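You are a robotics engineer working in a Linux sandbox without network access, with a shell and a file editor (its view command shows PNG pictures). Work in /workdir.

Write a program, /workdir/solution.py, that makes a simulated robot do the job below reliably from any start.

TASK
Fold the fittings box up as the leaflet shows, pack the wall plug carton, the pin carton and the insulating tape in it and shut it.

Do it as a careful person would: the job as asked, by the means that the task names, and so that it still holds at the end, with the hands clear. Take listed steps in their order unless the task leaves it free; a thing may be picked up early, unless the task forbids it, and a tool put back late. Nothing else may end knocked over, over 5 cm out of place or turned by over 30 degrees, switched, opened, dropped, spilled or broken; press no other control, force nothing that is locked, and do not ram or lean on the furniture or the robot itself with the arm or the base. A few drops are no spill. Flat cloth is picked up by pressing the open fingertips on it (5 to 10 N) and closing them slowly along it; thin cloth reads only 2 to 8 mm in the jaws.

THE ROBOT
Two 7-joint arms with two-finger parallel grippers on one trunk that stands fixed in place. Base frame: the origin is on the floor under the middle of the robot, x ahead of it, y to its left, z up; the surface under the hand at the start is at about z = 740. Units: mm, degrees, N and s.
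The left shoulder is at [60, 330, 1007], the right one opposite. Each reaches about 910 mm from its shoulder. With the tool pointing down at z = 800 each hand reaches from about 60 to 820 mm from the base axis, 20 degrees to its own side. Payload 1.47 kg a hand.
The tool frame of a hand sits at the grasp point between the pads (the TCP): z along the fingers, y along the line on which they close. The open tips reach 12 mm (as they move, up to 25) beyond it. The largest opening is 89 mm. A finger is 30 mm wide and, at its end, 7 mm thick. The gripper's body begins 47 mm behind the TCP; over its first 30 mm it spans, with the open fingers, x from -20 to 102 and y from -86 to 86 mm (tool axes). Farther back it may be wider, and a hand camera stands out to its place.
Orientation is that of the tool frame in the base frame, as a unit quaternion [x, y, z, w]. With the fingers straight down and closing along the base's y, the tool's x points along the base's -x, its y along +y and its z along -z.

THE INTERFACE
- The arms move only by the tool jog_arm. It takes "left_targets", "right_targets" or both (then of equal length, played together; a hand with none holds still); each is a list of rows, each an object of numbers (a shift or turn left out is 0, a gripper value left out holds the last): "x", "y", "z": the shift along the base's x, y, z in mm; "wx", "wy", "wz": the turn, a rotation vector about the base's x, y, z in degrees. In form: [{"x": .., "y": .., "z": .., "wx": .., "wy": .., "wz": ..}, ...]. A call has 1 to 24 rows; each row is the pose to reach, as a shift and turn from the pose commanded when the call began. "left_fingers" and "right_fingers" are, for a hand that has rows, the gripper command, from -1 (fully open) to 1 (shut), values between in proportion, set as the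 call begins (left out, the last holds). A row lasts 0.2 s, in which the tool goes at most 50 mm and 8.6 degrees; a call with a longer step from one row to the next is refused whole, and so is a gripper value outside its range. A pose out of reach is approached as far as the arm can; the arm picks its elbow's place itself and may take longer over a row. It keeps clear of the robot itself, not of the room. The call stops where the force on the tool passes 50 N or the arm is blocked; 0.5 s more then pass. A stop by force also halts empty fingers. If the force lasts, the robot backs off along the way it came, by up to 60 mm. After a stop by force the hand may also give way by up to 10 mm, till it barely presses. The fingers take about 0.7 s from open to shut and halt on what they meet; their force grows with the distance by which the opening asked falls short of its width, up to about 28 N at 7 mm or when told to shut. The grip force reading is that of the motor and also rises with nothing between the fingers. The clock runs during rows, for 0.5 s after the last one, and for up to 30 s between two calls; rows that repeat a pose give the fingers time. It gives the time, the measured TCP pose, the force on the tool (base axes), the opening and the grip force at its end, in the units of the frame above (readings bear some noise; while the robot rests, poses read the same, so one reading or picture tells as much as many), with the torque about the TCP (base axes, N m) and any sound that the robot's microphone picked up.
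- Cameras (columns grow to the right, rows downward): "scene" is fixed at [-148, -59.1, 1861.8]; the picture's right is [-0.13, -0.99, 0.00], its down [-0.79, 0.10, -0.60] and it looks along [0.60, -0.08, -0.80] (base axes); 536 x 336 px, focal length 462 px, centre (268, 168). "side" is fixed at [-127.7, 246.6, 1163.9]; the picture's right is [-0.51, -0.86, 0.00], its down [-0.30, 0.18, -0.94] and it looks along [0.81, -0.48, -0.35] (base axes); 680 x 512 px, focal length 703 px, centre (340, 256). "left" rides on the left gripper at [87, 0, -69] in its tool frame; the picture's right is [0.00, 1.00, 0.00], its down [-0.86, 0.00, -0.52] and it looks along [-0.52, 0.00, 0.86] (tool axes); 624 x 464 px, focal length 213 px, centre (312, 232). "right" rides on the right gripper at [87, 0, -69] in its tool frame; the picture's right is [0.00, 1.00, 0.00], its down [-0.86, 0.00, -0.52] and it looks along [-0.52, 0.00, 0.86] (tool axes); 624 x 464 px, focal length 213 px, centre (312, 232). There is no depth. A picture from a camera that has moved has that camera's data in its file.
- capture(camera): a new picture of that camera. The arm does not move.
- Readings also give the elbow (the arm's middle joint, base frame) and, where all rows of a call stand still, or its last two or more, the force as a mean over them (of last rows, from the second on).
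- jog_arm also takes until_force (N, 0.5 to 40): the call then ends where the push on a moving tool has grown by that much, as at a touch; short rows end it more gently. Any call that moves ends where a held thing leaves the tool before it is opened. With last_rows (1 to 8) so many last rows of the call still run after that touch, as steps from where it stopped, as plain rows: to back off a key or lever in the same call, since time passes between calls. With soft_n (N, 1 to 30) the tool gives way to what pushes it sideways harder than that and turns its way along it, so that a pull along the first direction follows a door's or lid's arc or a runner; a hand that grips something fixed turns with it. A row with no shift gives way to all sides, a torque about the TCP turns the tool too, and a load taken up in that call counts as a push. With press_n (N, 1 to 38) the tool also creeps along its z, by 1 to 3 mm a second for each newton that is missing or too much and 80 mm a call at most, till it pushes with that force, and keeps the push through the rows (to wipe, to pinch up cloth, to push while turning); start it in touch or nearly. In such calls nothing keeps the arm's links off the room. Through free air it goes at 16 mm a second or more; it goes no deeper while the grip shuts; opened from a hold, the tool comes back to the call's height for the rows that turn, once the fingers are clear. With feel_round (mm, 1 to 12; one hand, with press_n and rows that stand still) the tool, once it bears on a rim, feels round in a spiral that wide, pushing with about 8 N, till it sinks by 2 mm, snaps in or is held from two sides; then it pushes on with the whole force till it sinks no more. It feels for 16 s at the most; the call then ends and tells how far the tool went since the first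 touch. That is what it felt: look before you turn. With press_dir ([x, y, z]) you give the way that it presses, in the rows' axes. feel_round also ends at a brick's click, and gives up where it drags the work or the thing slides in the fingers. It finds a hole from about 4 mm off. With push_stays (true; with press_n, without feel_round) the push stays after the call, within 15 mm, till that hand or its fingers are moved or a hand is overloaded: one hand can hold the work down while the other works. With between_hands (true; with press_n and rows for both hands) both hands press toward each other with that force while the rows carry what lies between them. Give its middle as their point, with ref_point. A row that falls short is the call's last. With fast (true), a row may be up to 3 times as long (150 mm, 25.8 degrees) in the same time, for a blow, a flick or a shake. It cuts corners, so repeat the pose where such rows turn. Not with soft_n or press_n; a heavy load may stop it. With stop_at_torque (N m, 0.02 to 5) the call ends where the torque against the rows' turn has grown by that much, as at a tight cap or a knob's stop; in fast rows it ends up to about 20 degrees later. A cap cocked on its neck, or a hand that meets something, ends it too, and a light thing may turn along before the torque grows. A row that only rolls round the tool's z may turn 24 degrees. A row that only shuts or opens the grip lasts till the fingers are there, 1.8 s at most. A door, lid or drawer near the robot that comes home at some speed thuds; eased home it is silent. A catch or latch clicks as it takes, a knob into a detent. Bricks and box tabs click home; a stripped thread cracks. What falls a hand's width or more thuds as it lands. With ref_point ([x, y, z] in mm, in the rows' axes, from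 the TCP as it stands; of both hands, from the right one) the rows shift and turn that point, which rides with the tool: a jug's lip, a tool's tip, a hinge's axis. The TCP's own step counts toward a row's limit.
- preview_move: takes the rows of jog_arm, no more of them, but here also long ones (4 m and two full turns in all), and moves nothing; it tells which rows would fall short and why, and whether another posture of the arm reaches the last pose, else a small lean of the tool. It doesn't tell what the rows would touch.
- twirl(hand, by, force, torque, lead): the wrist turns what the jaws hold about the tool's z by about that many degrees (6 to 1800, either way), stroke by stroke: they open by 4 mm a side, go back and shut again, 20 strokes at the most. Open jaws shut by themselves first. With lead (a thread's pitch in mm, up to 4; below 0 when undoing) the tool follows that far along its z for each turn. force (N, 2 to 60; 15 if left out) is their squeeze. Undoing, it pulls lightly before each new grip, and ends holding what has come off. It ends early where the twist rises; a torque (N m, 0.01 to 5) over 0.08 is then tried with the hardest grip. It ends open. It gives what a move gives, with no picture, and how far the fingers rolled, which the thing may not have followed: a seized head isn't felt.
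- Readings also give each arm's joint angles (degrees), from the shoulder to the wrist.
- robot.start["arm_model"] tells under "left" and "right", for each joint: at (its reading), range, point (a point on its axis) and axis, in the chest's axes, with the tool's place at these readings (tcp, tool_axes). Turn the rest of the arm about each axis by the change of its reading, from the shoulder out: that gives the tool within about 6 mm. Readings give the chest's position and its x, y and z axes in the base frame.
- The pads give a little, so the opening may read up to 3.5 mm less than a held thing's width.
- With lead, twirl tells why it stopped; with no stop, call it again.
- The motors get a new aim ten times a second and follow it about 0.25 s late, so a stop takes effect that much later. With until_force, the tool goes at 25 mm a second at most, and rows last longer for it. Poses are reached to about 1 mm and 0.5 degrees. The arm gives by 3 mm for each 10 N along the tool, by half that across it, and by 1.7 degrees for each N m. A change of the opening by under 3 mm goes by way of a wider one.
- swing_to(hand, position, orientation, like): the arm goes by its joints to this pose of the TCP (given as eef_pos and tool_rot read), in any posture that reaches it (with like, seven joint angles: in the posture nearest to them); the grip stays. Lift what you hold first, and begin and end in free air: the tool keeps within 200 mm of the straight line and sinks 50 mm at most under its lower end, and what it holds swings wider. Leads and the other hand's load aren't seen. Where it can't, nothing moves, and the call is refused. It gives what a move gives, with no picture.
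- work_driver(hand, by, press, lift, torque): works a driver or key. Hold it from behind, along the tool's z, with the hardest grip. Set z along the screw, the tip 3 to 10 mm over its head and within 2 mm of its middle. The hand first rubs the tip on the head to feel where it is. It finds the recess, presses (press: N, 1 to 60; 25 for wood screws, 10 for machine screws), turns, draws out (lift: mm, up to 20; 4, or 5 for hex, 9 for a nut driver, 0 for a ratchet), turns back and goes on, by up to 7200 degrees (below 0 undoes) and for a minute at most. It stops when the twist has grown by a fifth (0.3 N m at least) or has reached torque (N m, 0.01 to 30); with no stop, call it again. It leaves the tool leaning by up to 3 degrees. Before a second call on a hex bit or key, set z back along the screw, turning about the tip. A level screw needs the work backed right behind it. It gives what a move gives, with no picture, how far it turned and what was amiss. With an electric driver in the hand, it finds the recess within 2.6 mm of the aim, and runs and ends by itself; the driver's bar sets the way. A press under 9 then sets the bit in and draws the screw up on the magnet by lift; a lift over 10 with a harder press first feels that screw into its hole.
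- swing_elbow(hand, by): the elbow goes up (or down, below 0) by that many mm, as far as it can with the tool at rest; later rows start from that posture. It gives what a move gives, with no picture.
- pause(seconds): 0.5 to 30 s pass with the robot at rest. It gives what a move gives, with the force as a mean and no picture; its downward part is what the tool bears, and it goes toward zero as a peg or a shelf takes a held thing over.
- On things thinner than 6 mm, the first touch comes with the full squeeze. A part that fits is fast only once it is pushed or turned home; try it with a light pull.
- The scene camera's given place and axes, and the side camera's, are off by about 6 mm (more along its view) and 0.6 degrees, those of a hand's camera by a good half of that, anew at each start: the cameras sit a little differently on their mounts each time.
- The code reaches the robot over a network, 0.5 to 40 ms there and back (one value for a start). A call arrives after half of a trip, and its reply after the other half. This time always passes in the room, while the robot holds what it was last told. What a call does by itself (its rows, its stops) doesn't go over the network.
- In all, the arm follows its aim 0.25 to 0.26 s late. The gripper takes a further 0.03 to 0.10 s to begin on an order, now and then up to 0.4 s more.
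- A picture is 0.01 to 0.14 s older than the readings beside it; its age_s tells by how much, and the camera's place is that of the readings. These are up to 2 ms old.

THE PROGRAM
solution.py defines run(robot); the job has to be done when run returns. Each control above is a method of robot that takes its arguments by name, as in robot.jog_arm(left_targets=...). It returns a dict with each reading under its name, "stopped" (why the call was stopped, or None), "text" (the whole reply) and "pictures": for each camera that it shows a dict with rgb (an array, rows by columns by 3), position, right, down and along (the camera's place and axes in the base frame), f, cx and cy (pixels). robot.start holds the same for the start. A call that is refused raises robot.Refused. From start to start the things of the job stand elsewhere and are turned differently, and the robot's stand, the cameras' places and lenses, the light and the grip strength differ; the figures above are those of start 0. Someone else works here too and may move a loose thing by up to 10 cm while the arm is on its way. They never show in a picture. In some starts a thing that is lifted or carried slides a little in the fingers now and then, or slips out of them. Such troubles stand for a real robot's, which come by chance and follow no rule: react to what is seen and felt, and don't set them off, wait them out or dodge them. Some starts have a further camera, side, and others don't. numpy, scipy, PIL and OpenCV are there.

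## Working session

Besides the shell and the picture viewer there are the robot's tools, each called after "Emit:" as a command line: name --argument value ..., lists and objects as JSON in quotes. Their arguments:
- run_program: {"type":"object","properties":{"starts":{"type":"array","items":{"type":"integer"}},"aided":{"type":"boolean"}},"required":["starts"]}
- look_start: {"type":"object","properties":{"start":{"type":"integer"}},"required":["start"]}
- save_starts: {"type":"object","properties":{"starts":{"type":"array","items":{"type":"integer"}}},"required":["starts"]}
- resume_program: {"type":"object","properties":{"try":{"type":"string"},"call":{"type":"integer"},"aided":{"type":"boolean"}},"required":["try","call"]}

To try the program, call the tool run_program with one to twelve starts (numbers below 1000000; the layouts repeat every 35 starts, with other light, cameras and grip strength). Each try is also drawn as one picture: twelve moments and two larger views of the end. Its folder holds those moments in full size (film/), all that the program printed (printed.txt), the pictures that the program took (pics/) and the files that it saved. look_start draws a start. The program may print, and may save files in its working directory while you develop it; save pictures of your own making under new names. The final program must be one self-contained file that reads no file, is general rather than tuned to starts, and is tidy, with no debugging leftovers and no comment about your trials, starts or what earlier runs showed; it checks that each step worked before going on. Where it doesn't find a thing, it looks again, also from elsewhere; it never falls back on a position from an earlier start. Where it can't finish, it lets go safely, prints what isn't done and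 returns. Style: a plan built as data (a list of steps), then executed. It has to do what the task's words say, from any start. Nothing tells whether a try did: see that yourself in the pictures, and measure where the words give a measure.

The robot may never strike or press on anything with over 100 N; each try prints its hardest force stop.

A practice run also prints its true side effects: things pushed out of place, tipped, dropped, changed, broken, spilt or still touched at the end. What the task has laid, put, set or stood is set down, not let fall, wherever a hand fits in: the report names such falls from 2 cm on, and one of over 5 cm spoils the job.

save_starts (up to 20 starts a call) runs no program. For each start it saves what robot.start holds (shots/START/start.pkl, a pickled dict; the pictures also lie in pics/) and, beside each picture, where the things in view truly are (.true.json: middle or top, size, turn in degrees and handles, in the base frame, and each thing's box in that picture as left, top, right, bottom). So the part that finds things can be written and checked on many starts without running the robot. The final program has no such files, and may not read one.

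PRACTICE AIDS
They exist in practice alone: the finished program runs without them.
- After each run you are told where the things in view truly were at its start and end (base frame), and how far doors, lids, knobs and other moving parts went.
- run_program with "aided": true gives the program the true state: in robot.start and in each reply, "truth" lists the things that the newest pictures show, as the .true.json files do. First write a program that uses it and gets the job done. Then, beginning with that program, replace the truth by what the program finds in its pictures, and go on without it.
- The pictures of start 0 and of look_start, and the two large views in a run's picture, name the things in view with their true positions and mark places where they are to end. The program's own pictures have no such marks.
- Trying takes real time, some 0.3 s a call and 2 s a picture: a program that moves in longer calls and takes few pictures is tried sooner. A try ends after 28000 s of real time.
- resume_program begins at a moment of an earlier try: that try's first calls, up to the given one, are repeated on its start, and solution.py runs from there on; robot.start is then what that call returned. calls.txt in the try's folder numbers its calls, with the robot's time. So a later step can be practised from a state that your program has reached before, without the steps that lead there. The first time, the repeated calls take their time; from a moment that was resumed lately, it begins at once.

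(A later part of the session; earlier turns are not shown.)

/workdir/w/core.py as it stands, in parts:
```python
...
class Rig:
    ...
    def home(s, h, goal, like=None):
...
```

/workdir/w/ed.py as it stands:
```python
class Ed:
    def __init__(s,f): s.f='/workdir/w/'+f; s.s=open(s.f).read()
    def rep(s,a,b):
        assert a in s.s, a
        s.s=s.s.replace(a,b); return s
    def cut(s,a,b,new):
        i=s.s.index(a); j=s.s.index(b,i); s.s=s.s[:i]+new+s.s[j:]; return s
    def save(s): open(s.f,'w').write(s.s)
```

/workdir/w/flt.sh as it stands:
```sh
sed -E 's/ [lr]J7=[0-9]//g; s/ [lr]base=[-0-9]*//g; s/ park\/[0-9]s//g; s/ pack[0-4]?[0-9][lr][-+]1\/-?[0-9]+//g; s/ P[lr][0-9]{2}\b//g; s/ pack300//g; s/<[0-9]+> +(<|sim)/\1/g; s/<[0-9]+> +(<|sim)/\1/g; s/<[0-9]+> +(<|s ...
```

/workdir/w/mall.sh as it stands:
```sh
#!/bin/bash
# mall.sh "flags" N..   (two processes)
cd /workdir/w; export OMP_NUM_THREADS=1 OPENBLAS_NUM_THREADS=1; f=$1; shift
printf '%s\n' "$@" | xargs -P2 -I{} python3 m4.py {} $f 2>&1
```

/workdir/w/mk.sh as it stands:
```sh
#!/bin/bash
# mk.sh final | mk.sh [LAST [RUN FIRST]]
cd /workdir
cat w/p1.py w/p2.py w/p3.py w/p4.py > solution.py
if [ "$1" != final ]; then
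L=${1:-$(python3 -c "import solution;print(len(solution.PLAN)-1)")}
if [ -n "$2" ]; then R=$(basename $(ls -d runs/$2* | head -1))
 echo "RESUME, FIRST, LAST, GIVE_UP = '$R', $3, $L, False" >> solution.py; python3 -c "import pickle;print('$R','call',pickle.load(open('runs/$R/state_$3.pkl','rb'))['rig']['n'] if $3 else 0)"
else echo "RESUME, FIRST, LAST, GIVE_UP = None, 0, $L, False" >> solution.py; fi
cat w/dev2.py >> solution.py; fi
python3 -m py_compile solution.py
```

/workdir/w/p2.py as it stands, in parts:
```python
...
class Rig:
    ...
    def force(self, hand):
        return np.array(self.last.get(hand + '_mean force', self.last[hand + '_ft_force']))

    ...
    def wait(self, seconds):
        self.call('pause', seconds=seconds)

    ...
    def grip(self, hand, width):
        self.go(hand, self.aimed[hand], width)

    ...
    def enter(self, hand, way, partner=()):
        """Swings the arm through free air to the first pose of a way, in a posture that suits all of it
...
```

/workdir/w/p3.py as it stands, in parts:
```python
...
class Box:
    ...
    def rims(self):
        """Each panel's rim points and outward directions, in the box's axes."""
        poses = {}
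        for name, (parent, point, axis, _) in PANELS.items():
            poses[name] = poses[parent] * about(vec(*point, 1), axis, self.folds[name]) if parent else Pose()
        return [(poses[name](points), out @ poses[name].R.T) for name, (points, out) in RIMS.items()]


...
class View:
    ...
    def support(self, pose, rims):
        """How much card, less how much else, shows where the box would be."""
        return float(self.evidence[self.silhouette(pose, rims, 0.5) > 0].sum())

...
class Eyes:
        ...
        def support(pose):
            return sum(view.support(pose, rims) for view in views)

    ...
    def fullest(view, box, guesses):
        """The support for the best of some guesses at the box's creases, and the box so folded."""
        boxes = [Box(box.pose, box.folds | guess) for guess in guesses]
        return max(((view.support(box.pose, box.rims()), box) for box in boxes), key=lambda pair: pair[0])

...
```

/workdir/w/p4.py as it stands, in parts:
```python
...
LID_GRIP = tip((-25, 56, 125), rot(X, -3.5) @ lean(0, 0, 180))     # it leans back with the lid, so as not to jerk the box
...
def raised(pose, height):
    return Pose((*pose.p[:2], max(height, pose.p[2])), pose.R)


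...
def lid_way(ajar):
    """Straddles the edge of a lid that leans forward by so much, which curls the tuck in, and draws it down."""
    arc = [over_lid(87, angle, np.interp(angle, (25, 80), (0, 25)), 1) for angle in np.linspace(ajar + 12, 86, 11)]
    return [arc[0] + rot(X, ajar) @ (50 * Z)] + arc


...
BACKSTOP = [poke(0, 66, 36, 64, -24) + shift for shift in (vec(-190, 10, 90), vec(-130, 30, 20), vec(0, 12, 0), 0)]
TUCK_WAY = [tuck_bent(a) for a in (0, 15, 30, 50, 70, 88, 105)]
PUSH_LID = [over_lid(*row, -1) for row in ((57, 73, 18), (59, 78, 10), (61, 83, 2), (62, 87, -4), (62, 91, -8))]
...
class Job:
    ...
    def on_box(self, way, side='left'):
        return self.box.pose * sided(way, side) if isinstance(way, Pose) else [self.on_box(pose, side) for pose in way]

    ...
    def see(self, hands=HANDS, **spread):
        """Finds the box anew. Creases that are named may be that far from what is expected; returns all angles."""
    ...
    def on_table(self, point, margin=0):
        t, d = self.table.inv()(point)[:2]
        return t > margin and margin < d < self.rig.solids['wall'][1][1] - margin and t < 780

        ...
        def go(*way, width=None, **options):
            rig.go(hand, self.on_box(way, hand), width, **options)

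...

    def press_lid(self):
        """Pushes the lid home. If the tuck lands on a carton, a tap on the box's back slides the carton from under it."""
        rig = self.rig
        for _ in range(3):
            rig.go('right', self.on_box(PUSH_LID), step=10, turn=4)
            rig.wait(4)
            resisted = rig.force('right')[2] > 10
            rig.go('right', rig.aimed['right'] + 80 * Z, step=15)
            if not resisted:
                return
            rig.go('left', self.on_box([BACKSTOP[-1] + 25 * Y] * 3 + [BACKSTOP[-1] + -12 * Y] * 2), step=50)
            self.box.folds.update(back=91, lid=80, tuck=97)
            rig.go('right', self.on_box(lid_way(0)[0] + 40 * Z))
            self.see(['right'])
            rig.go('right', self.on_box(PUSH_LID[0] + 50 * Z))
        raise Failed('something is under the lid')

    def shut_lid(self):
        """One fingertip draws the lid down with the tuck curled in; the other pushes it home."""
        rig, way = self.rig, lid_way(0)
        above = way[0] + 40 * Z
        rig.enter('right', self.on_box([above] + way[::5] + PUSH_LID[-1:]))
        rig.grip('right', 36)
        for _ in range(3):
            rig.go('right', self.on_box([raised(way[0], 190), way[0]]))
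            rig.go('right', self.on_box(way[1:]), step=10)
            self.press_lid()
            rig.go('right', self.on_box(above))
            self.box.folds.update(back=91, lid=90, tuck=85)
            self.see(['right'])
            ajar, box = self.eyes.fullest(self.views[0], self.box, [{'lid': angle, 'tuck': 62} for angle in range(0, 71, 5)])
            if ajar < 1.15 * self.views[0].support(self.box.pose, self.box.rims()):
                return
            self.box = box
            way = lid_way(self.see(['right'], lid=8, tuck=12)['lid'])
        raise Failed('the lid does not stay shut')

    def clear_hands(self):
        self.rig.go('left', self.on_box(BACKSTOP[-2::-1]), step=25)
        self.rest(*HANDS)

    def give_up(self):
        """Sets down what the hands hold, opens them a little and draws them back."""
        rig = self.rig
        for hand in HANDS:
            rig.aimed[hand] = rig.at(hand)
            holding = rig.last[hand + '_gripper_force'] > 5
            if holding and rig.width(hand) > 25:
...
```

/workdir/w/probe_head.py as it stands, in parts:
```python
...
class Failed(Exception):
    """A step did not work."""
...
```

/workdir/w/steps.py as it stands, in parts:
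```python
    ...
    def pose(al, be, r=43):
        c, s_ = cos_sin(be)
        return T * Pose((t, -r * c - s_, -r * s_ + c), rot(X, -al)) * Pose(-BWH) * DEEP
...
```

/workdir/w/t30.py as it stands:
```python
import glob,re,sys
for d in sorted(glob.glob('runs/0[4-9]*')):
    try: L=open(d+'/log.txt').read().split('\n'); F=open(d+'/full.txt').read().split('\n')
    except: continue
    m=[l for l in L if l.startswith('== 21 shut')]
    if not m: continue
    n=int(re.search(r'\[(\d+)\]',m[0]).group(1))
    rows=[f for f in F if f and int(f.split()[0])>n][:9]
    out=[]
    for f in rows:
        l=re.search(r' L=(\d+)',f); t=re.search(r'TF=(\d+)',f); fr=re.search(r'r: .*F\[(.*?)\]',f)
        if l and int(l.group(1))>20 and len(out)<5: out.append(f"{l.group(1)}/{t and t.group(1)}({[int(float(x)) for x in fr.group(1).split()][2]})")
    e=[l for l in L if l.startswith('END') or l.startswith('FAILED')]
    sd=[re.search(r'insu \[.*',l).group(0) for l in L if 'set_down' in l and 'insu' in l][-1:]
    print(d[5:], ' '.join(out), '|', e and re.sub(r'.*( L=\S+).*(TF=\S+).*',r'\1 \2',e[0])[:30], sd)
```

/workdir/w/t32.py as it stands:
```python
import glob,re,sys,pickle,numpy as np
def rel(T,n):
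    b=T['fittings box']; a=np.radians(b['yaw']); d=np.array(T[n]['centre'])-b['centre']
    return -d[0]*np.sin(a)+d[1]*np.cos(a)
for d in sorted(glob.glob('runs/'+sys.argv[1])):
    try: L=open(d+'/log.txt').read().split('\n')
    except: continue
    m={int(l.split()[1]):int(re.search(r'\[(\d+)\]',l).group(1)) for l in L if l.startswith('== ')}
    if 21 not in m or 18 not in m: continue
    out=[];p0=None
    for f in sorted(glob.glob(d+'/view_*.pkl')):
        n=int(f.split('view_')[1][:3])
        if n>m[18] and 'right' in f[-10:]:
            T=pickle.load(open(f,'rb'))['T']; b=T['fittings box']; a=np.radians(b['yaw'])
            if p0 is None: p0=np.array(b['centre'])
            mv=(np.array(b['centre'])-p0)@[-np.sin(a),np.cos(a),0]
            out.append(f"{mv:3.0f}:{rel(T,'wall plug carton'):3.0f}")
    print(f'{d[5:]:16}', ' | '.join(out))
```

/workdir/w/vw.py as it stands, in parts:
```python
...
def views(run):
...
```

```bash
cd /workdir/w; python3 - <<'E'
from ed import Ed
e=Ed('p4.py')
e.cut("    def press_lid(self):","    def clear_hands(self):",'''    def shut_lid(self):
        """One fingertip draws the lid down with the tuck curled in; the other pushes it home.
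        If the tuck lands on something, a tap on the box's back slides that from under it."""
        rig, way = self.rig, lid_way(0)
        above = way[0] + 40 * Z
        rig.enter('right', self.on_box([above] + way[::5] + PUSH_LID[-1:]))
        rig.grip('right', 36)
        for _ in range(4):
            rig.go('right', self.on_box([raised(way[0], 190), way[0]]))
            rig.go('right', self.on_box(way[1:]), step=10)
            rig.go('right', self.on_box(PUSH_LID), step=10, turn=4)
            rig.wait(4)
            blocked = rig.force('right')[2] > 10
            rig.go('right', rig.aimed['right'] + 80 * Z, step=15)
            rig.go('right', self.on_box(above))
            if blocked and self.on_table(self.box.pose(0, -45, 0)):
                rig.go('left', self.on_box(TAP), step=50)
            self.box.folds.update(back=91, lid=90, tuck=85)
            self.see(['right'])
            ajar, box = self.eyes.fullest(self.views[0], self.box, [{'lid': angle, 'tuck': 62} for angle in range(0, 71, 5)])
            if ajar > 1.15 * self.views[0].support(self.box.pose, self.box.rims()):
                self.box = box
                way = lid_way(self.see(['right'], lid=8, tuck=12)['lid'])
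            elif blocked:
                way = [PUSH_LID[0] + height * Z for height in (50, 20)]
            else:
                return
        raise Failed('the lid does not stay shut')

''')
e.rep("TUCK_WAY = [tuck_bent","TAP = [BACKSTOP[-1] + v * Y for v in (25, 25, 25, -16, -16)]\nTUCK_WAY = [tuck_bent")
e.save()
E
./mall.sh "-n" 16 4 13 30 3 21 | sh flt.sh; cd ..; w/mk.sh
```

```text
#16 E 473,-108,-74 W 473,-108,-74 C 473,-78,-74 e340 [19, 14, 11] <4> [wal l0 w44 89,243>165,325] <9> Pl102 <16> park/12s [pin r42 w60 587,340>505,165] sim 403 cpu 34
#4 E 472,-95,-74 W 472,-95,-74 C 472,-65,-74 e360 [20, 15, 11] <4> [wal l0 w44 88,300>65,385] [ins l0 w52 81,200>185,325] <9> Pl100 <16> [pin r55 w60 572,352>505,165] sim 419 cpu 35
#30 E 457,-109,-74 W 457,-109,-74 C 457,-124,-70 e320 [14, 18, 10] <2> park/16s [ins l25 w52 152,230>185,305] <4> park/15s [wal r66 w70 56,116>485,125] <9> Pl100 <16> park/10s [pin r66 w36 617,243>525,125] sim 424 cpu 64
#13 E 362,205,-130 W 430,225,-62 C 388,205,-112 e300 [93, 64, 20] <2> park/12s [wal l0 w44 69,146>65,385] <4> park/17s [ins l25 w52 47,235>385,305] <9> Pl151 <13> Pl137 <14> Pr132 <16> park/10s [pin l55 w60 609,335>485,265] pack54l-1/43 lreach=5 <19> Pr308 <20> rMISS=-21 <21> upper=68 sim 430 cpu 66
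#3 E 535,25,-91 W 535,25,-91 C 535,-5,-87 e360 [54, 25, 161] <4> park/10s [ins l0 w52 167,145>105,125] <5> Pr164 <10> Pr139 <11> Pr110 <15> [wal l25 w70 109,294>185,205] <16> pack146r+1/24 [pin r25 w36 631,238>645,85] sim 413 cpu 52
#21 E 535,25,-91 W 535,25,-91 C 535,-5,-87 e300 [53, 25, 163] <2> [ins l25 w52 126,159>45,225] <5> Pr166 <10> Pr113 <15> pack95l-1/-41 [wal l25 w70 111,267>125,125] <16> park/21s [pin r25 w60 608,254>565,205] sim 421 cpu 64
```

Emit:
run_program --starts '[2081,2076,2048,2049,2052,2053,2055,2057,2058,2059,2061,2062]' --aided true

```text
start 2081: the program ran to its end; ended at 558 s after 330 calls; force stops 0; side effects: none; picture: runs/077_start2081/film.png
truly, at the start (base frame, mm): fittings box middle [519.0, -115.0, 741.0], turned -56.0 degrees; wall plug carton middle [481.0, 120.0, 749.0], turned -86.0 degrees; fittings box inside top [522.0, -112.0, 742.0], turned -56.0 degrees; pin carton middle [897.0, -170.0, 748.0], turned 75.0 degrees; insulating tape middle [524.0, 208.0, 748.0], turned 75.0 degrees; fittings box right front ear middle [515.0, -238.0, 741.0], turned to -0.0 degrees (shut 90.0, open 0.0); fittings box right outer wall middle [579.0, -203.0, 741.0], turned to -0.0 degrees (shut 90.0, open 0.0); fittings box right wall top middle [595.0, -227.0, 741.0], turned to -0.0 degrees (shut 90.0, open 0.0); fittings box front wall middle [458.0, -156.0, 741.0], turned to 0.0 degrees (shut 90.0, open 0.0); fittings box right inner wall middle [611.0, -249.0, 741.0], turned to -0.0 degrees (shut 90.0, open 0.0); fittings box right back ear middle [635.0, -156.0, 741.0], turned to 0.0 degrees (shut 90.0, open 0.0); fittings box left inner wall middle [427.0, 20.0, 741.0], turned to -0.0 degrees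 (shut 90.0, open 0.0); fittings box left wall top middle [443.0, -3.0, 741.0], turned to -0.0 degrees (shut 90.0, open 0.0); fittings box back wall middle [581.0, -73.0, 741.0], turned to -0.0 degrees (shut 90.0, open 0.0); fittings box left front ear middle [403.0, -74.0, 741.0], turned to -0.0 degrees (shut 90.0, open 0.0); fittings box left back ear middle [523.0, 8.0, 741.0], turned to 0.0 degrees (shut 90.0, open 0.0)
truly, at the end (base frame, mm): fittings box middle [471.0, -80.0, 741.0], turned -71.0 degrees; wall plug carton middle [466.0, -52.0, 751.0], turned -162.0 degrees; fittings box inside top [474.0, -79.0, 742.0], turned -71.0 degrees; pin carton middle [482.0, -109.0, 750.0], turned 19.0 degrees; insulating tape middle [473.0, -57.0, 768.0], turned 71.0 degrees; fittings box right wall top middle [496.0, -155.0, 793.0], turned to 94.2 degrees (shut 90.0, open 0.0); fittings box right front ear middle [468.0, -164.0, 766.0], turned to 89.4 degrees (shut 90.0, open 0.0); fittings box right outer wall middle [496.0, -157.0, 767.0], turned to 89.5 degrees (shut 90.0, open 0.0); fittings box right lid wing middle [493.0, -148.0, 772.0], turned to 93.3 degrees (shut 90.0, open 0.0); fittings box right inner wall middle [495.0, -152.0, 767.0], turned to 85.0 degrees (shut 90.0, open 0.0); fittings box right back ear middle [521.0, -146.0, 765.0], turned to 89.4 degrees (shut 90.0, open 0.0); fittings box front wall middle [424.0, -96.0, 767.0], turned to 87.3 degrees (shut 90.0, open 0.0); fittings box tuck flap middle [426.0, -95.0, 766.0], turned to 88.5 degrees (shut 90.0, open 0.0); fittings box lid middle [470.0, -80.0, 791.0], turned to 91.0 degrees (shut 90.0, open 0.0)
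truly, parts that move: fittings box right front ear turns from 90 (shut) to 0 (open) degrees: -0 at the start, -0 to 164.7 on the way, 89.4 at the end; fittings box right outer wall turns from 90 (shut) to 0 (open) degrees: -0 at the start, -1.9 to 90.8 on the way, 89.5 at the end; fittings box right wall top turns from 90 (shut) to 0 (open) degrees: -0 at the start, -0 to 101.1 on the way, 94.2 at the end; fittings box front wall turns from 90 (shut) to 0 (open) degrees: 0 at the start, -1.1 to 89.9 on the way, 87.3 at the end; fittings box right inner wall turns from 90 (shut) to 0 (open) degrees: -0 at the start, -0 to 108.5 on the way, 85 at the end; fittings box right back ear turns from 90 (shut) to 0 (open) degrees: 0 at the start, -0.6 to 168.6 on the way, 89.4 at the end; fittings box left inner wall turns from 90 (shut) to 0 (open) degrees: -0 at the start, -0 to 108 on the way, 89.1 at the end; fittings box left wall top turns from 90 (shut) to 0 (open) degrees: -0 at the start, -0 to 102.9 on the way, 90.1 at the end
END BW=92? FW=87 LLG=94? L=91 RLG=93 TF=88 | [0 1 1] 1 tilt 0

start 2076: the program ran to its end; ended at 582 s after 328 calls; force stops 0; side effects: none; picture: runs/077_start2076/film.png
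truly, at the start (base frame, mm): fittings box middle [517.0, -190.0, 741.0], turned -39.0 degrees; wall plug carton middle [570.0, 87.0, 749.0], turned -69.0 degrees; fittings box inside top [520.0, -187.0, 742.0], turned -39.0 degrees; pin carton middle [873.0, -329.0, 748.0], turned -147.0 degrees; insulating tape middle [477.0, 38.0, 748.0], turned -164.0 degrees; fittings box front wall middle [471.0, -248.0, 741.0], turned to 0.0 degrees (shut 90.0, open 0.0); fittings box left lid wing middle [539.0, -16.0, 741.0], turned to 0.0 degrees (shut 90.0, open 0.0); fittings box right front ear middle [549.0, -309.0, 741.0], turned to -0.0 degrees (shut 90.0, open 0.0); fittings box left back ear middle [485.0, -71.0, 741.0], turned to 0.0 degrees (shut 90.0, open 0.0); fittings box left front ear middle [394.0, -185.0, 741.0], turned to -0.0 degrees (shut 90.0, open 0.0); fittings box left inner wall middle [390.0, -88.0, 741.0], turned to -0.0 degrees (shut 90.0, open 0.0); fittings box left wall top middle [412.0, -105.0, 741.0], turned to -0.0 degrees (shut 90.0, open 0.0); fittings box right outer wall middle [601.0, -257.0, 741.0], turned to -0.0 degrees (shut 90.0, open 0.0); fittings box left outer wall middle [434.0, -123.0, 741.0], turned to -0.0 degrees (shut 90.0, open 0.0); fittings box right wall top middle [623.0, -275.0, 741.0], turned to -0.0 degrees (shut 90.0, open 0.0); fittings box lid middle [610.0, -75.0, 741.0], turned to -0.0 degrees (shut 90.0, open 0.0)
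truly, at the end (base frame, mm): fittings box middle [463.0, -124.0, 741.0], turned -73.0 degrees; wall plug carton middle [455.0, -96.0, 751.0], turned 17.0 degrees; fittings box inside top [467.0, -123.0, 742.0], turned -73.0 degrees; pin carton middle [476.0, -154.0, 750.0], turned -162.0 degrees; insulating tape middle [464.0, -101.0, 768.0], turned -152.0 degrees; fittings box right wall top middle [486.0, -199.0, 793.0], turned to 94.8 degrees (shut 90.0, open 0.0); fittings box right front ear middle [458.0, -208.0, 767.0], turned to 89.4 degrees (shut 90.0, open 0.0); fittings box right outer wall middle [487.0, -201.0, 767.0], turned to 89.5 degrees (shut 90.0, open 0.0); fittings box right lid wing middle [483.0, -191.0, 772.0], turned to 97.7 degrees (shut 90.0, open 0.0); fittings box right inner wall middle [485.0, -196.0, 767.0], turned to 84.3 degrees (shut 90.0, open 0.0); fittings box right back ear middle [512.0, -191.0, 765.0], turned to 89.4 degrees (shut 90.0, open 0.0); fittings box front wall middle [415.0, -139.0, 767.0], turned to 86.0 degrees (shut 90.0, open 0.0); fittings box lid middle [463.0, -124.0, 791.0], turned to 91.0 degrees (shut 90.0, open 0.0); fittings box tuck flap middle [418.0, -138.0, 766.0], turned to 88.4 degrees (shut 90.0, open 0.0); fittings box back wall middle [509.0, -110.0, 767.0], turned to 91.5 degrees (shut 90.0, open 0.0); fittings box left wall top middle [440.0, -49.0, 793.0], turned to 95.6 degrees (shut 90.0, open 0.0)
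truly, parts that move: fittings box front wall turns from 90 (shut) to 0 (open) degrees: 0 at the start, -0.8 to 90.2 on the way, 86 at the end; fittings box left lid wing turns from 90 (shut) to 0 (open) degrees: 0 at the start, -0.6 to 163.5 on the way, 94.5 at the end; fittings box right front ear turns from 90 (shut) to 0 (open) degrees: -0 at the start, -0 to 160.9 on the way, 89.4 at the end; fittings box left back ear turns from 90 (shut) to 0 (open) degrees: 0 at the start, 0 to 161.5 on the way, 89.4 at the end; fittings box left front ear turns from 90 (shut) to 0 (open) degrees: -0 at the start, -0 to 167.4 on the way, 89.4 at the end; fittings box left inner wall turns from 90 (shut) to 0 (open) degrees: -0 at the start, -0 to 105.7 on the way, 83.6 at the end; fittings box left wall top turns from 90 (shut) to 0 (open) degrees: -0 at the start, -0 to 101.3 on the way, 95.6 at the end; fittings box right outer wall turns from 90 (shut) to 0 (open) degrees: -0 at the start, -2 to 90.7 on the way, 89.5 at the end
END BW=92 FW=86 LLG=94? L=91 RLG=98 TF=88 | [ 1 -1  1] -0 tilt 0

start 2048: the program ran to its end; ended at 558 s after 318 calls; force stops 0; side effects: none; picture: runs/077_start2048/film.png
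truly, at the start (base frame, mm): fittings box middle [493.0, -105.0, 741.0], turned -48.0 degrees; wall plug carton middle [550.0, 200.0, 749.0], turned -178.0 degrees; fittings box inside top [496.0, -102.0, 742.0], turned -48.0 degrees; pin carton middle [881.0, -171.0, 748.0], turned -167.0 degrees; insulating tape middle [459.0, 113.0, 748.0], turned -137.0 degrees; fittings box left lid wing middle [542.0, 63.0, 741.0], turned to 0.0 degrees (shut 90.0, open 0.0); fittings box left back ear middle [480.0, 17.0, 741.0], turned to 0.0 degrees (shut 90.0, open 0.0); fittings box left inner wall middle [384.0, 16.0, 741.0], turned to -0.0 degrees (shut 90.0, open 0.0); fittings box left wall top middle [402.0, -5.0, 741.0], turned to -0.0 degrees (shut 90.0, open 0.0); fittings box left outer wall middle [421.0, -26.0, 741.0], turned to -0.0 degrees (shut 90.0, open 0.0); fittings box front wall middle [438.0, -155.0, 741.0], turned to 0.0 degrees (shut 90.0, open 0.0); fittings box right front ear middle [506.0, -227.0, 741.0], turned to -0.0 degrees (shut 90.0, open 0.0); fittings box left front ear middle [372.0, -80.0, 741.0], turned to -0.0 degrees (shut 90.0, open 0.0); fittings box lid middle [603.0, -6.0, 741.0], turned to -0.0 degrees (shut 90.0, open 0.0); fittings box right outer wall middle [565.0, -184.0, 741.0], turned to -0.0 degrees (shut 90.0, open 0.0); fittings box back wall middle [548.0, -55.0, 741.0], turned to -0.0 degrees (shut 90.0, open 0.0)
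truly, at the end (base frame, mm): fittings box middle [476.0, -77.0, 741.0], turned -69.0 degrees; wall plug carton middle [469.0, -49.0, 751.0], turned -157.0 degrees; fittings box inside top [480.0, -75.0, 742.0], turned -69.0 degrees; pin carton middle [491.0, -107.0, 750.0], turned -158.0 degrees; insulating tape middle [474.0, -56.0, 768.0], turned -124.0 degrees; fittings box right wall top middle [505.0, -150.0, 793.0], turned to 94.7 degrees (shut 90.0, open 0.0); fittings box right front ear middle [478.0, -161.0, 766.0], turned to 89.4 degrees (shut 90.0, open 0.0); fittings box right outer wall middle [506.0, -152.0, 767.0], turned to 89.5 degrees (shut 90.0, open 0.0); fittings box right lid wing middle [502.0, -143.0, 772.0], turned to 95.9 degrees (shut 90.0, open 0.0); fittings box right inner wall middle [504.0, -148.0, 767.0], turned to 84.5 degrees (shut 90.0, open 0.0); fittings box right back ear middle [530.0, -140.0, 765.0], turned to 89.4 degrees (shut 90.0, open 0.0); fittings box front wall middle [430.0, -95.0, 767.0], turned to 87.1 degrees (shut 90.0, open 0.0); fittings box tuck flap middle [433.0, -94.0, 766.0], turned to 88.5 degrees (shut 90.0, open 0.0); fittings box lid middle [476.0, -77.0, 791.0], turned to 91.0 degrees (shut 90.0, open 0.0)
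truly, parts that move: fittings box left lid wing turns from 90 (shut) to 0 (open) degrees: 0 at the start, -1.1 to 167.4 on the way, 96.8 at the end; fittings box left back ear turns from 90 (shut) to 0 (open) degrees: 0 at the start, 0 to 160.3 on the way, 89.4 at the end; fittings box left inner wall turns from 90 (shut) to 0 (open) degrees: -0 at the start, -0 to 106.8 on the way, 85.5 at the end; fittings box left wall top turns from 90 (shut) to 0 (open) degrees: -0 at the start, -0 to 102.2 on the way, 93.6 at the end; fittings box left outer wall turns from 90 (shut) to 0 (open) degrees: -0 at the start, -0.5 to 90.7 on the way, 89.5 at the end; fittings box front wall turns from 90 (shut) to 0 (open) degrees: 0 at the start, -0.5 to 89.8 on the way, 87.1 at the end; fittings box right front ear turns from 90 (shut) to 0 (open) degrees: -0 at the start, -0 to 162.3 on the way, 89.4 at the end; fittings box left front ear turns from 90 (shut) to 0 (open) degrees: -0 at the start, -0 to 164.6 on the way, 89.4 at the end
END BW=92? FW=87 LLG=97? L=91 RLG=96 TF=88 | [ 0 -3  1] -0 tilt 0

start 2049: the program ran to its end; ended at 605 s after 328 calls; force stops 0; side effects: none; picture: runs/077_start2049/film.png
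truly, at the start (base frame, mm): fittings box middle [539.0, -199.0, 741.0], turned -24.0 degrees; wall plug carton middle [465.0, 35.0, 749.0], turned 36.0 degrees; fittings box inside top [541.0, -195.0, 742.0], turned -24.0 degrees; pin carton middle [863.0, -334.0, 748.0], turned 10.0 degrees; insulating tape middle [540.0, 124.0, 748.0], turned 103.0 degrees; fittings box left front ear middle [419.0, -225.0, 741.0], turned to -0.0 degrees (shut 90.0, open 0.0); fittings box front wall middle [509.0, -267.0, 741.0], turned to 0.0 degrees (shut 90.0, open 0.0); fittings box left outer wall middle [441.0, -155.0, 741.0], turned to -0.0 degrees (shut 90.0, open 0.0); fittings box left wall top middle [415.0, -144.0, 741.0], turned to -0.0 degrees (shut 90.0, open 0.0); fittings box left inner wall middle [390.0, -133.0, 741.0], turned to -0.0 degrees (shut 90.0, open 0.0); fittings box left lid wing middle [516.0, -26.0, 741.0], turned to 0.0 degrees (shut 90.0, open 0.0); fittings box right front ear middle [600.0, -306.0, 741.0], turned to -0.0 degrees (shut 90.0, open 0.0); fittings box left back ear middle [478.0, -92.0, 741.0], turned to 0.0 degrees (shut 90.0, open 0.0); fittings box tuck flap middle [628.0, 0.0, 741.0], turned to -0.0 degrees (shut 90.0, open 0.0); fittings box right outer wall middle [637.0, -242.0, 741.0], turned to -0.0 degrees (shut 90.0, open 0.0); fittings box lid middle [599.0, -64.0, 741.0], turned to -0.0 degrees (shut 90.0, open 0.0)
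truly, at the end (base frame, mm): fittings box middle [431.0, -124.0, 741.0], turned -66.0 degrees; wall plug carton middle [422.0, -97.0, 751.0], turned 24.0 degrees; fittings box inside top [434.0, -123.0, 742.0], turned -66.0 degrees; pin carton middle [446.0, -151.0, 750.0], turned 23.0 degrees; insulating tape middle [428.0, -102.0, 768.0], turned 37.0 degrees; fittings box right wall top middle [463.0, -197.0, 793.0], turned to 94.4 degrees (shut 90.0, open 0.0); fittings box right front ear middle [436.0, -208.0, 766.0], turned to 89.4 degrees (shut 90.0, open 0.0); fittings box right outer wall middle [464.0, -199.0, 767.0], turned to 89.5 degrees (shut 90.0, open 0.0); fittings box right lid wing middle [459.0, -190.0, 772.0], turned to 94.6 degrees (shut 90.0, open 0.0); fittings box right inner wall middle [462.0, -194.0, 767.0], turned to 84.8 degrees (shut 90.0, open 0.0); fittings box right back ear middle [487.0, -185.0, 765.0], turned to 89.4 degrees (shut 90.0, open 0.0); fittings box front wall middle [385.0, -145.0, 767.0], turned to 87.5 degrees (shut 90.0, open 0.0); fittings box lid middle [431.0, -125.0, 791.0], turned to 91.0 degrees (shut 90.0, open 0.0); fittings box tuck flap middle [388.0, -143.0, 766.0], turned to 88.5 degrees (shut 90.0, open 0.0); fittings box back wall middle [475.0, -105.0, 767.0], turned to 91.5 degrees (shut 90.0, open 0.0); fittings box left wall top middle [399.0, -52.0, 793.0], turned to 91.4 degrees (shut 90.0, open 0.0)
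truly, parts that move: fittings box left front ear turns from 90 (shut) to 0 (open) degrees: -0 at the start, -0 to 161.6 on the way, 89.4 at the end; fittings box front wall turns from 90 (shut) to 0 (open) degrees: 0 at the start, -0.8 to 89.9 on the way, 87.5 at the end; fittings box left outer wall turns from 90 (shut) to 0 (open) degrees: -0 at the start, -0 to 90.7 on the way, 89.5 at the end; fittings box left wall top turns from 90 (shut) to 0 (open) degrees: -0 at the start, -0 to 102.5 on the way, 91.4 at the end; fittings box left inner wall turns from 90 (shut) to 0 (open) degrees: -0 at the start, -0 to 108.3 on the way, 87.8 at the end; fittings box left lid wing turns from 90 (shut) to 0 (open) degrees: 0 at the start, -1.2 to 166.9 on the way, 96.4 at the end; fittings box right front ear turns from 90 (shut) to 0 (open) degrees: -0 at the start, -0 to 161.1 on the way, 89.4 at the end; fittings box left back ear turns from 90 (shut) to 0 (open) degrees: 0 at the start, 0 to 161.7 on the way, 89.4 at the end
END BW=92 FW=88 LLG=96? L=91 RLG=95 TF=88 | [0 1 1] 0 tilt 0

start 2052: the program ran to its end; ended at 571 s after 328 calls; force stops 0; side effects: none; picture: runs/077_start2052/film.png
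truly, at the start (base frame, mm): fittings box middle [596.0, -184.0, 741.0], turned -19.0 degrees; wall plug carton middle [515.0, 103.0, 749.0], turned 124.0 degrees; fittings box inside top [597.0, -181.0, 742.0], turned -19.0 degrees; pin carton middle [816.0, -196.0, 748.0], turned -72.0 degrees; insulating tape middle [449.0, 10.0, 748.0], turned 5.0 degrees; fittings box left front ear middle [478.0, -222.0, 741.0], turned to -0.0 degrees (shut 90.0, open 0.0); fittings box front wall middle [572.0, -255.0, 741.0], turned to 0.0 degrees (shut 90.0, open 0.0); fittings box left outer wall middle [494.0, -150.0, 741.0], turned to -0.0 degrees (shut 90.0, open 0.0); fittings box left wall top middle [468.0, -141.0, 741.0], turned to -0.0 degrees (shut 90.0, open 0.0); fittings box left inner wall middle [441.0, -132.0, 741.0], turned to -0.0 degrees (shut 90.0, open 0.0); fittings box left lid wing middle [557.0, -14.0, 741.0], turned to 0.0 degrees (shut 90.0, open 0.0); fittings box left back ear middle [525.0, -84.0, 741.0], turned to 0.0 degrees (shut 90.0, open 0.0); fittings box right front ear middle [667.0, -285.0, 741.0], turned to -0.0 degrees (shut 90.0, open 0.0); fittings box back wall middle [620.0, -114.0, 741.0], turned to -0.0 degrees (shut 90.0, open 0.0); fittings box tuck flap middle [665.0, 22.0, 741.0], turned to -0.0 degrees (shut 90.0, open 0.0); fittings box right outer wall middle [697.0, -219.0, 741.0], turned to -0.0 degrees (shut 90.0, open 0.0)
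truly, at the end (base frame, mm): fittings box middle [471.0, -63.0, 741.0], turned -71.0 degrees; wall plug carton middle [467.0, -34.0, 751.0], turned 20.0 degrees; fittings box inside top [475.0, -62.0, 742.0], turned -71.0 degrees; pin carton middle [486.0, -90.0, 750.0], turned 20.0 degrees; insulating tape middle [472.0, -41.0, 768.0], turned -27.0 degrees; fittings box right wall top middle [498.0, -137.0, 793.0], turned to 94.4 degrees (shut 90.0, open 0.0); fittings box right front ear middle [469.0, -147.0, 767.0], turned to 89.4 degrees (shut 90.0, open 0.0); fittings box right outer wall middle [498.0, -139.0, 767.0], turned to 89.5 degrees (shut 90.0, open 0.0); fittings box right lid wing middle [494.0, -129.0, 772.0], turned to 96.5 degrees (shut 90.0, open 0.0); fittings box right inner wall middle [497.0, -134.0, 767.0], turned to 84.8 degrees (shut 90.0, open 0.0); fittings box right back ear middle [523.0, -128.0, 765.0], turned to 89.4 degrees (shut 90.0, open 0.0); fittings box front wall middle [424.0, -80.0, 767.0], turned to 85.2 degrees (shut 90.0, open 0.0); fittings box tuck flap middle [427.0, -79.0, 766.0], turned to 88.4 degrees (shut 90.0, open 0.0); fittings box lid middle [471.0, -63.0, 791.0], turned to 91.0 degrees (shut 90.0, open 0.0)
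truly, parts that move: fittings box left front ear turns from 90 (shut) to 0 (open) degrees: -0 at the start, -0 to 163.9 on the way, 89.4 at the end; fittings box front wall turns from 90 (shut) to 0 (open) degrees: 0 at the start, -0.7 to 89.4 on the way, 85.2 at the end; fittings box left outer wall turns from 90 (shut) to 0 (open) degrees: -0 at the start, -0.1 to 91.4 on the way, 89.5 at the end; fittings box left wall top turns from 90 (shut) to 0 (open) degrees: -0 at the start, -0 to 100.8 on the way, 95.2 at the end; fittings box left inner wall turns from 90 (shut) to 0 (open) degrees: -0 at the start, -0 to 107 on the way, 84 at the end; fittings box left lid wing turns from 90 (shut) to 0 (open) degrees: 0 at the start, -0.9 to 165.6 on the way, 95.7 at the end; fittings box left back ear turns from 90 (shut) to 0 (open) degrees: 0 at the start, 0 to 160.9 on the way, 89.4 at the end; fittings box right front ear turns from 90 (shut) to 0 (open) degrees: -0 at the start, -0 to 161.9 on the way, 89.4 at the end
END BW=92? FW=85 LLG=96? L=91 RLG=96 TF=88 | [1 0 1] -0 tilt 0

start 2053: the program ran to its end; ended at 536 s after 314 calls; force stops 0; side effects: none; picture: runs/077_start2053/film.png
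truly, at the start (base frame, mm): fittings box middle [509.0, -53.0, 741.0], turned -27.0 degrees; wall plug carton middle [588.0, 142.0, 751.0], turned 73.0 degrees; fittings box inside top [511.0, -50.0, 742.0], turned -27.0 degrees; pin carton middle [845.0, -135.0, 748.0], turned 168.0 degrees; insulating tape middle [536.0, 232.0, 748.0], turned -142.0 degrees; fittings box left front ear middle [388.0, -74.0, 741.0], turned to -0.0 degrees (shut 90.0, open 0.0); fittings box front wall middle [476.0, -120.0, 741.0], turned to -0.0 degrees (shut 90.0, open 0.0); fittings box left inner wall middle [364.0, 20.0, 741.0], turned to 0.0 degrees (shut 90.0, open 0.0); fittings box left back ear middle [454.0, 56.0, 741.0], turned to 0.0 degrees (shut 90.0, open 0.0); fittings box left outer wall middle [414.0, -5.0, 741.0], turned to -0.0 degrees (shut 90.0, open 0.0); fittings box left wall top middle [388.0, 8.0, 741.0], turned to 0.0 degrees (shut 90.0, open 0.0); fittings box left lid wing middle [495.0, 121.0, 741.0], turned to 0.0 degrees (shut 90.0, open 0.0); fittings box right front ear middle [565.0, -163.0, 741.0], turned to -0.0 degrees (shut 90.0, open 0.0); fittings box back wall middle [543.0, 13.0, 741.0], turned to -0.0 degrees (shut 90.0, open 0.0); fittings box lid middle [576.0, 78.0, 741.0], turned to -0.0 degrees (shut 90.0, open 0.0); fittings box right outer wall middle [605.0, -102.0, 741.0], turned to -0.0 degrees (shut 90.0, open 0.0)
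truly, at the end (base frame, mm): fittings box middle [479.0, -61.0, 741.0], turned -69.0 degrees; wall plug carton middle [471.0, -34.0, 751.0], turned 21.0 degrees; fittings box inside top [483.0, -60.0, 742.0], turned -69.0 degrees; pin carton middle [496.0, -90.0, 750.0], turned -158.0 degrees; insulating tape middle [478.0, -38.0, 768.0], turned -138.0 degrees; fittings box right wall top middle [507.0, -135.0, 793.0], turned to 93.6 degrees (shut 90.0, open 0.0); fittings box right front ear middle [480.0, -145.0, 766.0], turned to 89.4 degrees (shut 90.0, open 0.0); fittings box right outer wall middle [508.0, -137.0, 767.0], turned to 89.5 degrees (shut 90.0, open 0.0); fittings box right lid wing middle [504.0, -127.0, 772.0], turned to 95.7 degrees (shut 90.0, open 0.0); fittings box right inner wall middle [506.0, -132.0, 767.0], turned to 85.6 degrees (shut 90.0, open 0.0); fittings box right back ear middle [533.0, -125.0, 765.0], turned to 89.4 degrees (shut 90.0, open 0.0); fittings box front wall middle [433.0, -79.0, 767.0], turned to 86.8 degrees (shut 90.0, open 0.0); fittings box tuck flap middle [435.0, -78.0, 766.0], turned to 88.5 degrees (shut 90.0, open 0.0); fittings box lid middle [479.0, -61.0, 791.0], turned to 91.0 degrees (shut 90.0, open 0.0)
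truly, parts that move: fittings box left front ear turns from 90 (shut) to 0 (open) degrees: -0 at the start, -0 to 167.9 on the way, 89.4 at the end; fittings box front wall turns from 90 (shut) to 0 (open) degrees: -0 at the start, -0.5 to 89.7 on the way, 86.8 at the end; fittings box left inner wall turns from 90 (shut) to 0 (open) degrees: 0 at the start, 0 to 105.6 on the way, 83.8 at the end; fittings box left back ear turns from 90 (shut) to 0 (open) degrees: 0 at the start, 0 to 160 on the way, 89.4 at the end; fittings box left outer wall turns from 90 (shut) to 0 (open) degrees: -0 at the start, -0.6 to 90.7 on the way, 89.5 at the end; fittings box left wall top turns from 90 (shut) to 0 (open) degrees: 0 at the start, 0 to 102.4 on the way, 95.4 at the end; fittings box left lid wing turns from 90 (shut) to 0 (open) degrees: 0 at the start, -0.6 to 166.2 on the way, 95.9 at the end; fittings box right front ear turns from 90 (shut) to 0 (open) degrees: -0 at the start, -0 to 164 on the way, 89.4 at the end
END BW=92? FW=87 LLG=96? L=91 RLG=96 TF=88 | [-1 -2  1] 0 tilt 0

start 2055: the program ran to its end; ended at 568 s after 326 calls; force stops 0; side effects: none; picture: runs/077_start2055/film.png
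truly, at the start (base frame, mm): fittings box middle [599.0, -241.0, 741.0], turned -68.0 degrees; wall plug carton middle [635.0, -11.0, 749.0], turned 44.0 degrees; fittings box inside top [603.0, -239.0, 742.0], turned -68.0 degrees; pin carton middle [795.0, -265.0, 750.0], turned -166.0 degrees; insulating tape middle [460.0, -52.0, 748.0], turned -157.0 degrees; fittings box left inner wall middle [538.0, -90.0, 741.0], turned to -0.0 degrees (shut 90.0, open 0.0); fittings box left wall top middle [548.0, -116.0, 741.0], turned to -0.0 degrees (shut 90.0, open 0.0); fittings box left outer wall middle [559.0, -142.0, 741.0], turned to -0.0 degrees (shut 90.0, open 0.0); fittings box left front ear middle [494.0, -176.0, 741.0], turned to -0.0 degrees (shut 90.0, open 0.0); fittings box left back ear middle [629.0, -122.0, 741.0], turned to 0.0 degrees (shut 90.0, open 0.0); fittings box front wall middle [530.0, -269.0, 741.0], turned to 0.0 degrees (shut 90.0, open 0.0); fittings box right front ear middle [569.0, -360.0, 741.0], turned to 0.0 degrees (shut 90.0, open 0.0); fittings box left lid wing middle [703.0, -100.0, 741.0], turned to 0.0 degrees (shut 90.0, open 0.0); fittings box right outer wall middle [639.0, -340.0, 741.0], turned to 0.0 degrees (shut 90.0, open 0.0); box leaflet middle [827.0, 45.0, 873.0], turned -45.0 degrees; fittings box back wall middle [668.0, -213.0, 741.0], turned to -0.0 degrees (shut 90.0, open 0.0)
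truly, at the end (base frame, mm): fittings box middle [460.0, -124.0, 741.0], turned -74.0 degrees; wall plug carton middle [455.0, -95.0, 751.0], turned 15.0 degrees; fittings box inside top [464.0, -123.0, 742.0], turned -74.0 degrees; pin carton middle [473.0, -153.0, 750.0], turned -165.0 degrees; insulating tape middle [463.0, -101.0, 768.0], turned -104.0 degrees; fittings box right wall top middle [481.0, -200.0, 793.0], turned to 94.5 degrees (shut 90.0, open 0.0); fittings box right front ear middle [453.0, -208.0, 766.0], turned to 89.4 degrees (shut 90.0, open 0.0); fittings box right outer wall middle [482.0, -202.0, 767.0], turned to 89.5 degrees (shut 90.0, open 0.0); fittings box right lid wing middle [478.0, -192.0, 772.0], turned to 97.0 degrees (shut 90.0, open 0.0); fittings box right inner wall middle [480.0, -198.0, 767.0], turned to 84.7 degrees (shut 90.0, open 0.0); fittings box right back ear middle [507.0, -193.0, 765.0], turned to 89.4 degrees (shut 90.0, open 0.0); fittings box lid middle [460.0, -124.0, 791.0], turned to 91.0 degrees (shut 90.0, open 0.0); fittings box front wall middle [412.0, -138.0, 767.0], turned to 87.5 degrees (shut 90.0, open 0.0); fittings box tuck flap middle [415.0, -137.0, 766.0], turned to 88.5 degrees (shut 90.0, open 0.0); fittings box back wall middle [506.0, -112.0, 767.0], turned to 91.5 degrees (shut 90.0, open 0.0); fittings box left wall top middle [439.0, -49.0, 793.0], turned to 95.4 degrees (shut 90.0, open 0.0)
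truly, parts that move: fittings box left inner wall turns from 90 (shut) to 0 (open) degrees: -0 at the start, -0 to 107.8 on the way, 83.8 at the end; fittings box left wall top turns from 90 (shut) to 0 (open) degrees: -0 at the start, -0 to 103 on the way, 95.4 at the end; fittings box left outer wall turns from 90 (shut) to 0 (open) degrees: -0 at the start, -0.3 to 90.6 on the way, 89.5 at the end; fittings box left front ear turns from 90 (shut) to 0 (open) degrees: -0 at the start, -0 to 164.6 on the way, 89.4 at the end; fittings box left back ear turns from 90 (shut) to 0 (open) degrees: 0 at the start, 0 to 159.9 on the way, 89.4 at the end; fittings box front wall turns from 90 (shut) to 0 (open) degrees: 0 at the start, -1.1 to 90.1 on the way, 87.5 at the end; fittings box right front ear turns from 90 (shut) to 0 (open) degrees: 0 at the start, 0 to 164.5 on the way, 89.4 at the end; fittings box left lid wing turns from 90 (shut) to 0 (open) degrees: 0 at the start, -0.8 to 162.1 on the way, 93.6 at the end
END BW=92 FW=88 LLG=94? L=91 RLG=97 TF=88 | [-1  0  1] 1 tilt 0

start 2057: the program ran to its end; ended at 518 s after 306 calls; force stops 0; side effects: none; picture: runs/077_start2057/film.png
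truly, at the start (base frame, mm): fittings box middle [538.0, -137.0, 741.0], turned -51.0 degrees; wall plug carton middle [522.0, 113.0, 749.0], turned -44.0 degrees; fittings box inside top [541.0, -135.0, 742.0], turned -51.0 degrees; pin carton middle [876.0, -188.0, 748.0], turned 31.0 degrees; insulating tape middle [551.0, 251.0, 748.0], turned -9.0 degrees; fittings box left inner wall middle [436.0, -10.0, 741.0], turned to -0.0 degrees (shut 90.0, open 0.0); fittings box front wall middle [480.0, -184.0, 741.0], turned to 0.0 degrees (shut 90.0, open 0.0); fittings box left wall top middle [453.0, -32.0, 741.0], turned to -0.0 degrees (shut 90.0, open 0.0); fittings box left back ear middle [532.0, -14.0, 741.0], turned to 0.0 degrees (shut 90.0, open 0.0); fittings box right front ear middle [543.0, -260.0, 741.0], turned to -0.0 degrees (shut 90.0, open 0.0); fittings box left lid wing middle [597.0, 27.0, 741.0], turned to 0.0 degrees (shut 90.0, open 0.0); fittings box left outer wall middle [471.0, -54.0, 741.0], turned to -0.0 degrees (shut 90.0, open 0.0); fittings box left front ear middle [419.0, -105.0, 741.0], turned to -0.0 degrees (shut 90.0, open 0.0); fittings box right outer wall middle [604.0, -221.0, 741.0], turned to -0.0 degrees (shut 90.0, open 0.0); fittings box right wall top middle [622.0, -243.0, 741.0], turned to -0.0 degrees (shut 90.0, open 0.0); fittings box right inner wall middle [639.0, -265.0, 741.0], turned to -0.0 degrees (shut 90.0, open 0.0)
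truly, at the end (base frame, mm): fittings box middle [479.0, -62.0, 741.0], turned -69.0 degrees; wall plug carton middle [470.0, -33.0, 751.0], turned -159.0 degrees; fittings box inside top [483.0, -60.0, 742.0], turned -69.0 degrees; pin carton middle [492.0, -90.0, 750.0], turned 21.0 degrees; insulating tape middle [476.0, -39.0, 768.0], turned -12.0 degrees; fittings box right wall top middle [507.0, -135.0, 793.0], turned to 94.4 degrees (shut 90.0, open 0.0); fittings box right front ear middle [480.0, -145.0, 766.0], turned to 89.4 degrees (shut 90.0, open 0.0); fittings box right outer wall middle [508.0, -138.0, 767.0], turned to 89.5 degrees (shut 90.0, open 0.0); fittings box right lid wing middle [503.0, -128.0, 772.0], turned to 96.1 degrees (shut 90.0, open 0.0); fittings box right inner wall middle [506.0, -133.0, 767.0], turned to 84.8 degrees (shut 90.0, open 0.0); fittings box right back ear middle [532.0, -126.0, 765.0], turned to 89.4 degrees (shut 90.0, open 0.0); fittings box front wall middle [433.0, -79.0, 767.0], turned to 87.5 degrees (shut 90.0, open 0.0); fittings box tuck flap middle [435.0, -78.0, 766.0], turned to 88.5 degrees (shut 90.0, open 0.0); fittings box lid middle [479.0, -62.0, 791.0], turned to 91.0 degrees (shut 90.0, open 0.0)
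truly, parts that move: fittings box left inner wall turns from 90 (shut) to 0 (open) degrees: -0 at the start, -0.1 to 107.6 on the way, 87.4 at the end; fittings box front wall turns from 90 (shut) to 0 (open) degrees: 0 at the start, -0.5 to 89.8 on the way, 87.5 at the end; fittings box left wall top turns from 90 (shut) to 0 (open) degrees: -0 at the start, -0 to 103.4 on the way, 91.8 at the end; fittings box left back ear turns from 90 (shut) to 0 (open) degrees: 0 at the start, 0 to 159.6 on the way, 89.4 at the end; fittings box right front ear turns from 90 (shut) to 0 (open) degrees: -0 at the start, -0 to 162.4 on the way, 89.4 at the end; fittings box left lid wing turns from 90 (shut) to 0 (open) degrees: 0 at the start, -1 to 163.7 on the way, 94.6 at the end; fittings box left outer wall turns from 90 (shut) to 0 (open) degrees: -0 at the start, -0 to 90.6 on the way, 89.5 at the end; fittings box left front ear turns from 90 (shut) to 0 (open) degrees: -0 at the start, -0 to 164.9 on the way, 89.4 at the end
END BW=92? FW=88 LLG=95? L=91 RLG=96 TF=88 | [-1 -1  1] 0 tilt 0

start 2058: the program ran to its end; ended at 571 s after 328 calls; force stops 0; side effects: none; picture: runs/077_start2058/film.png
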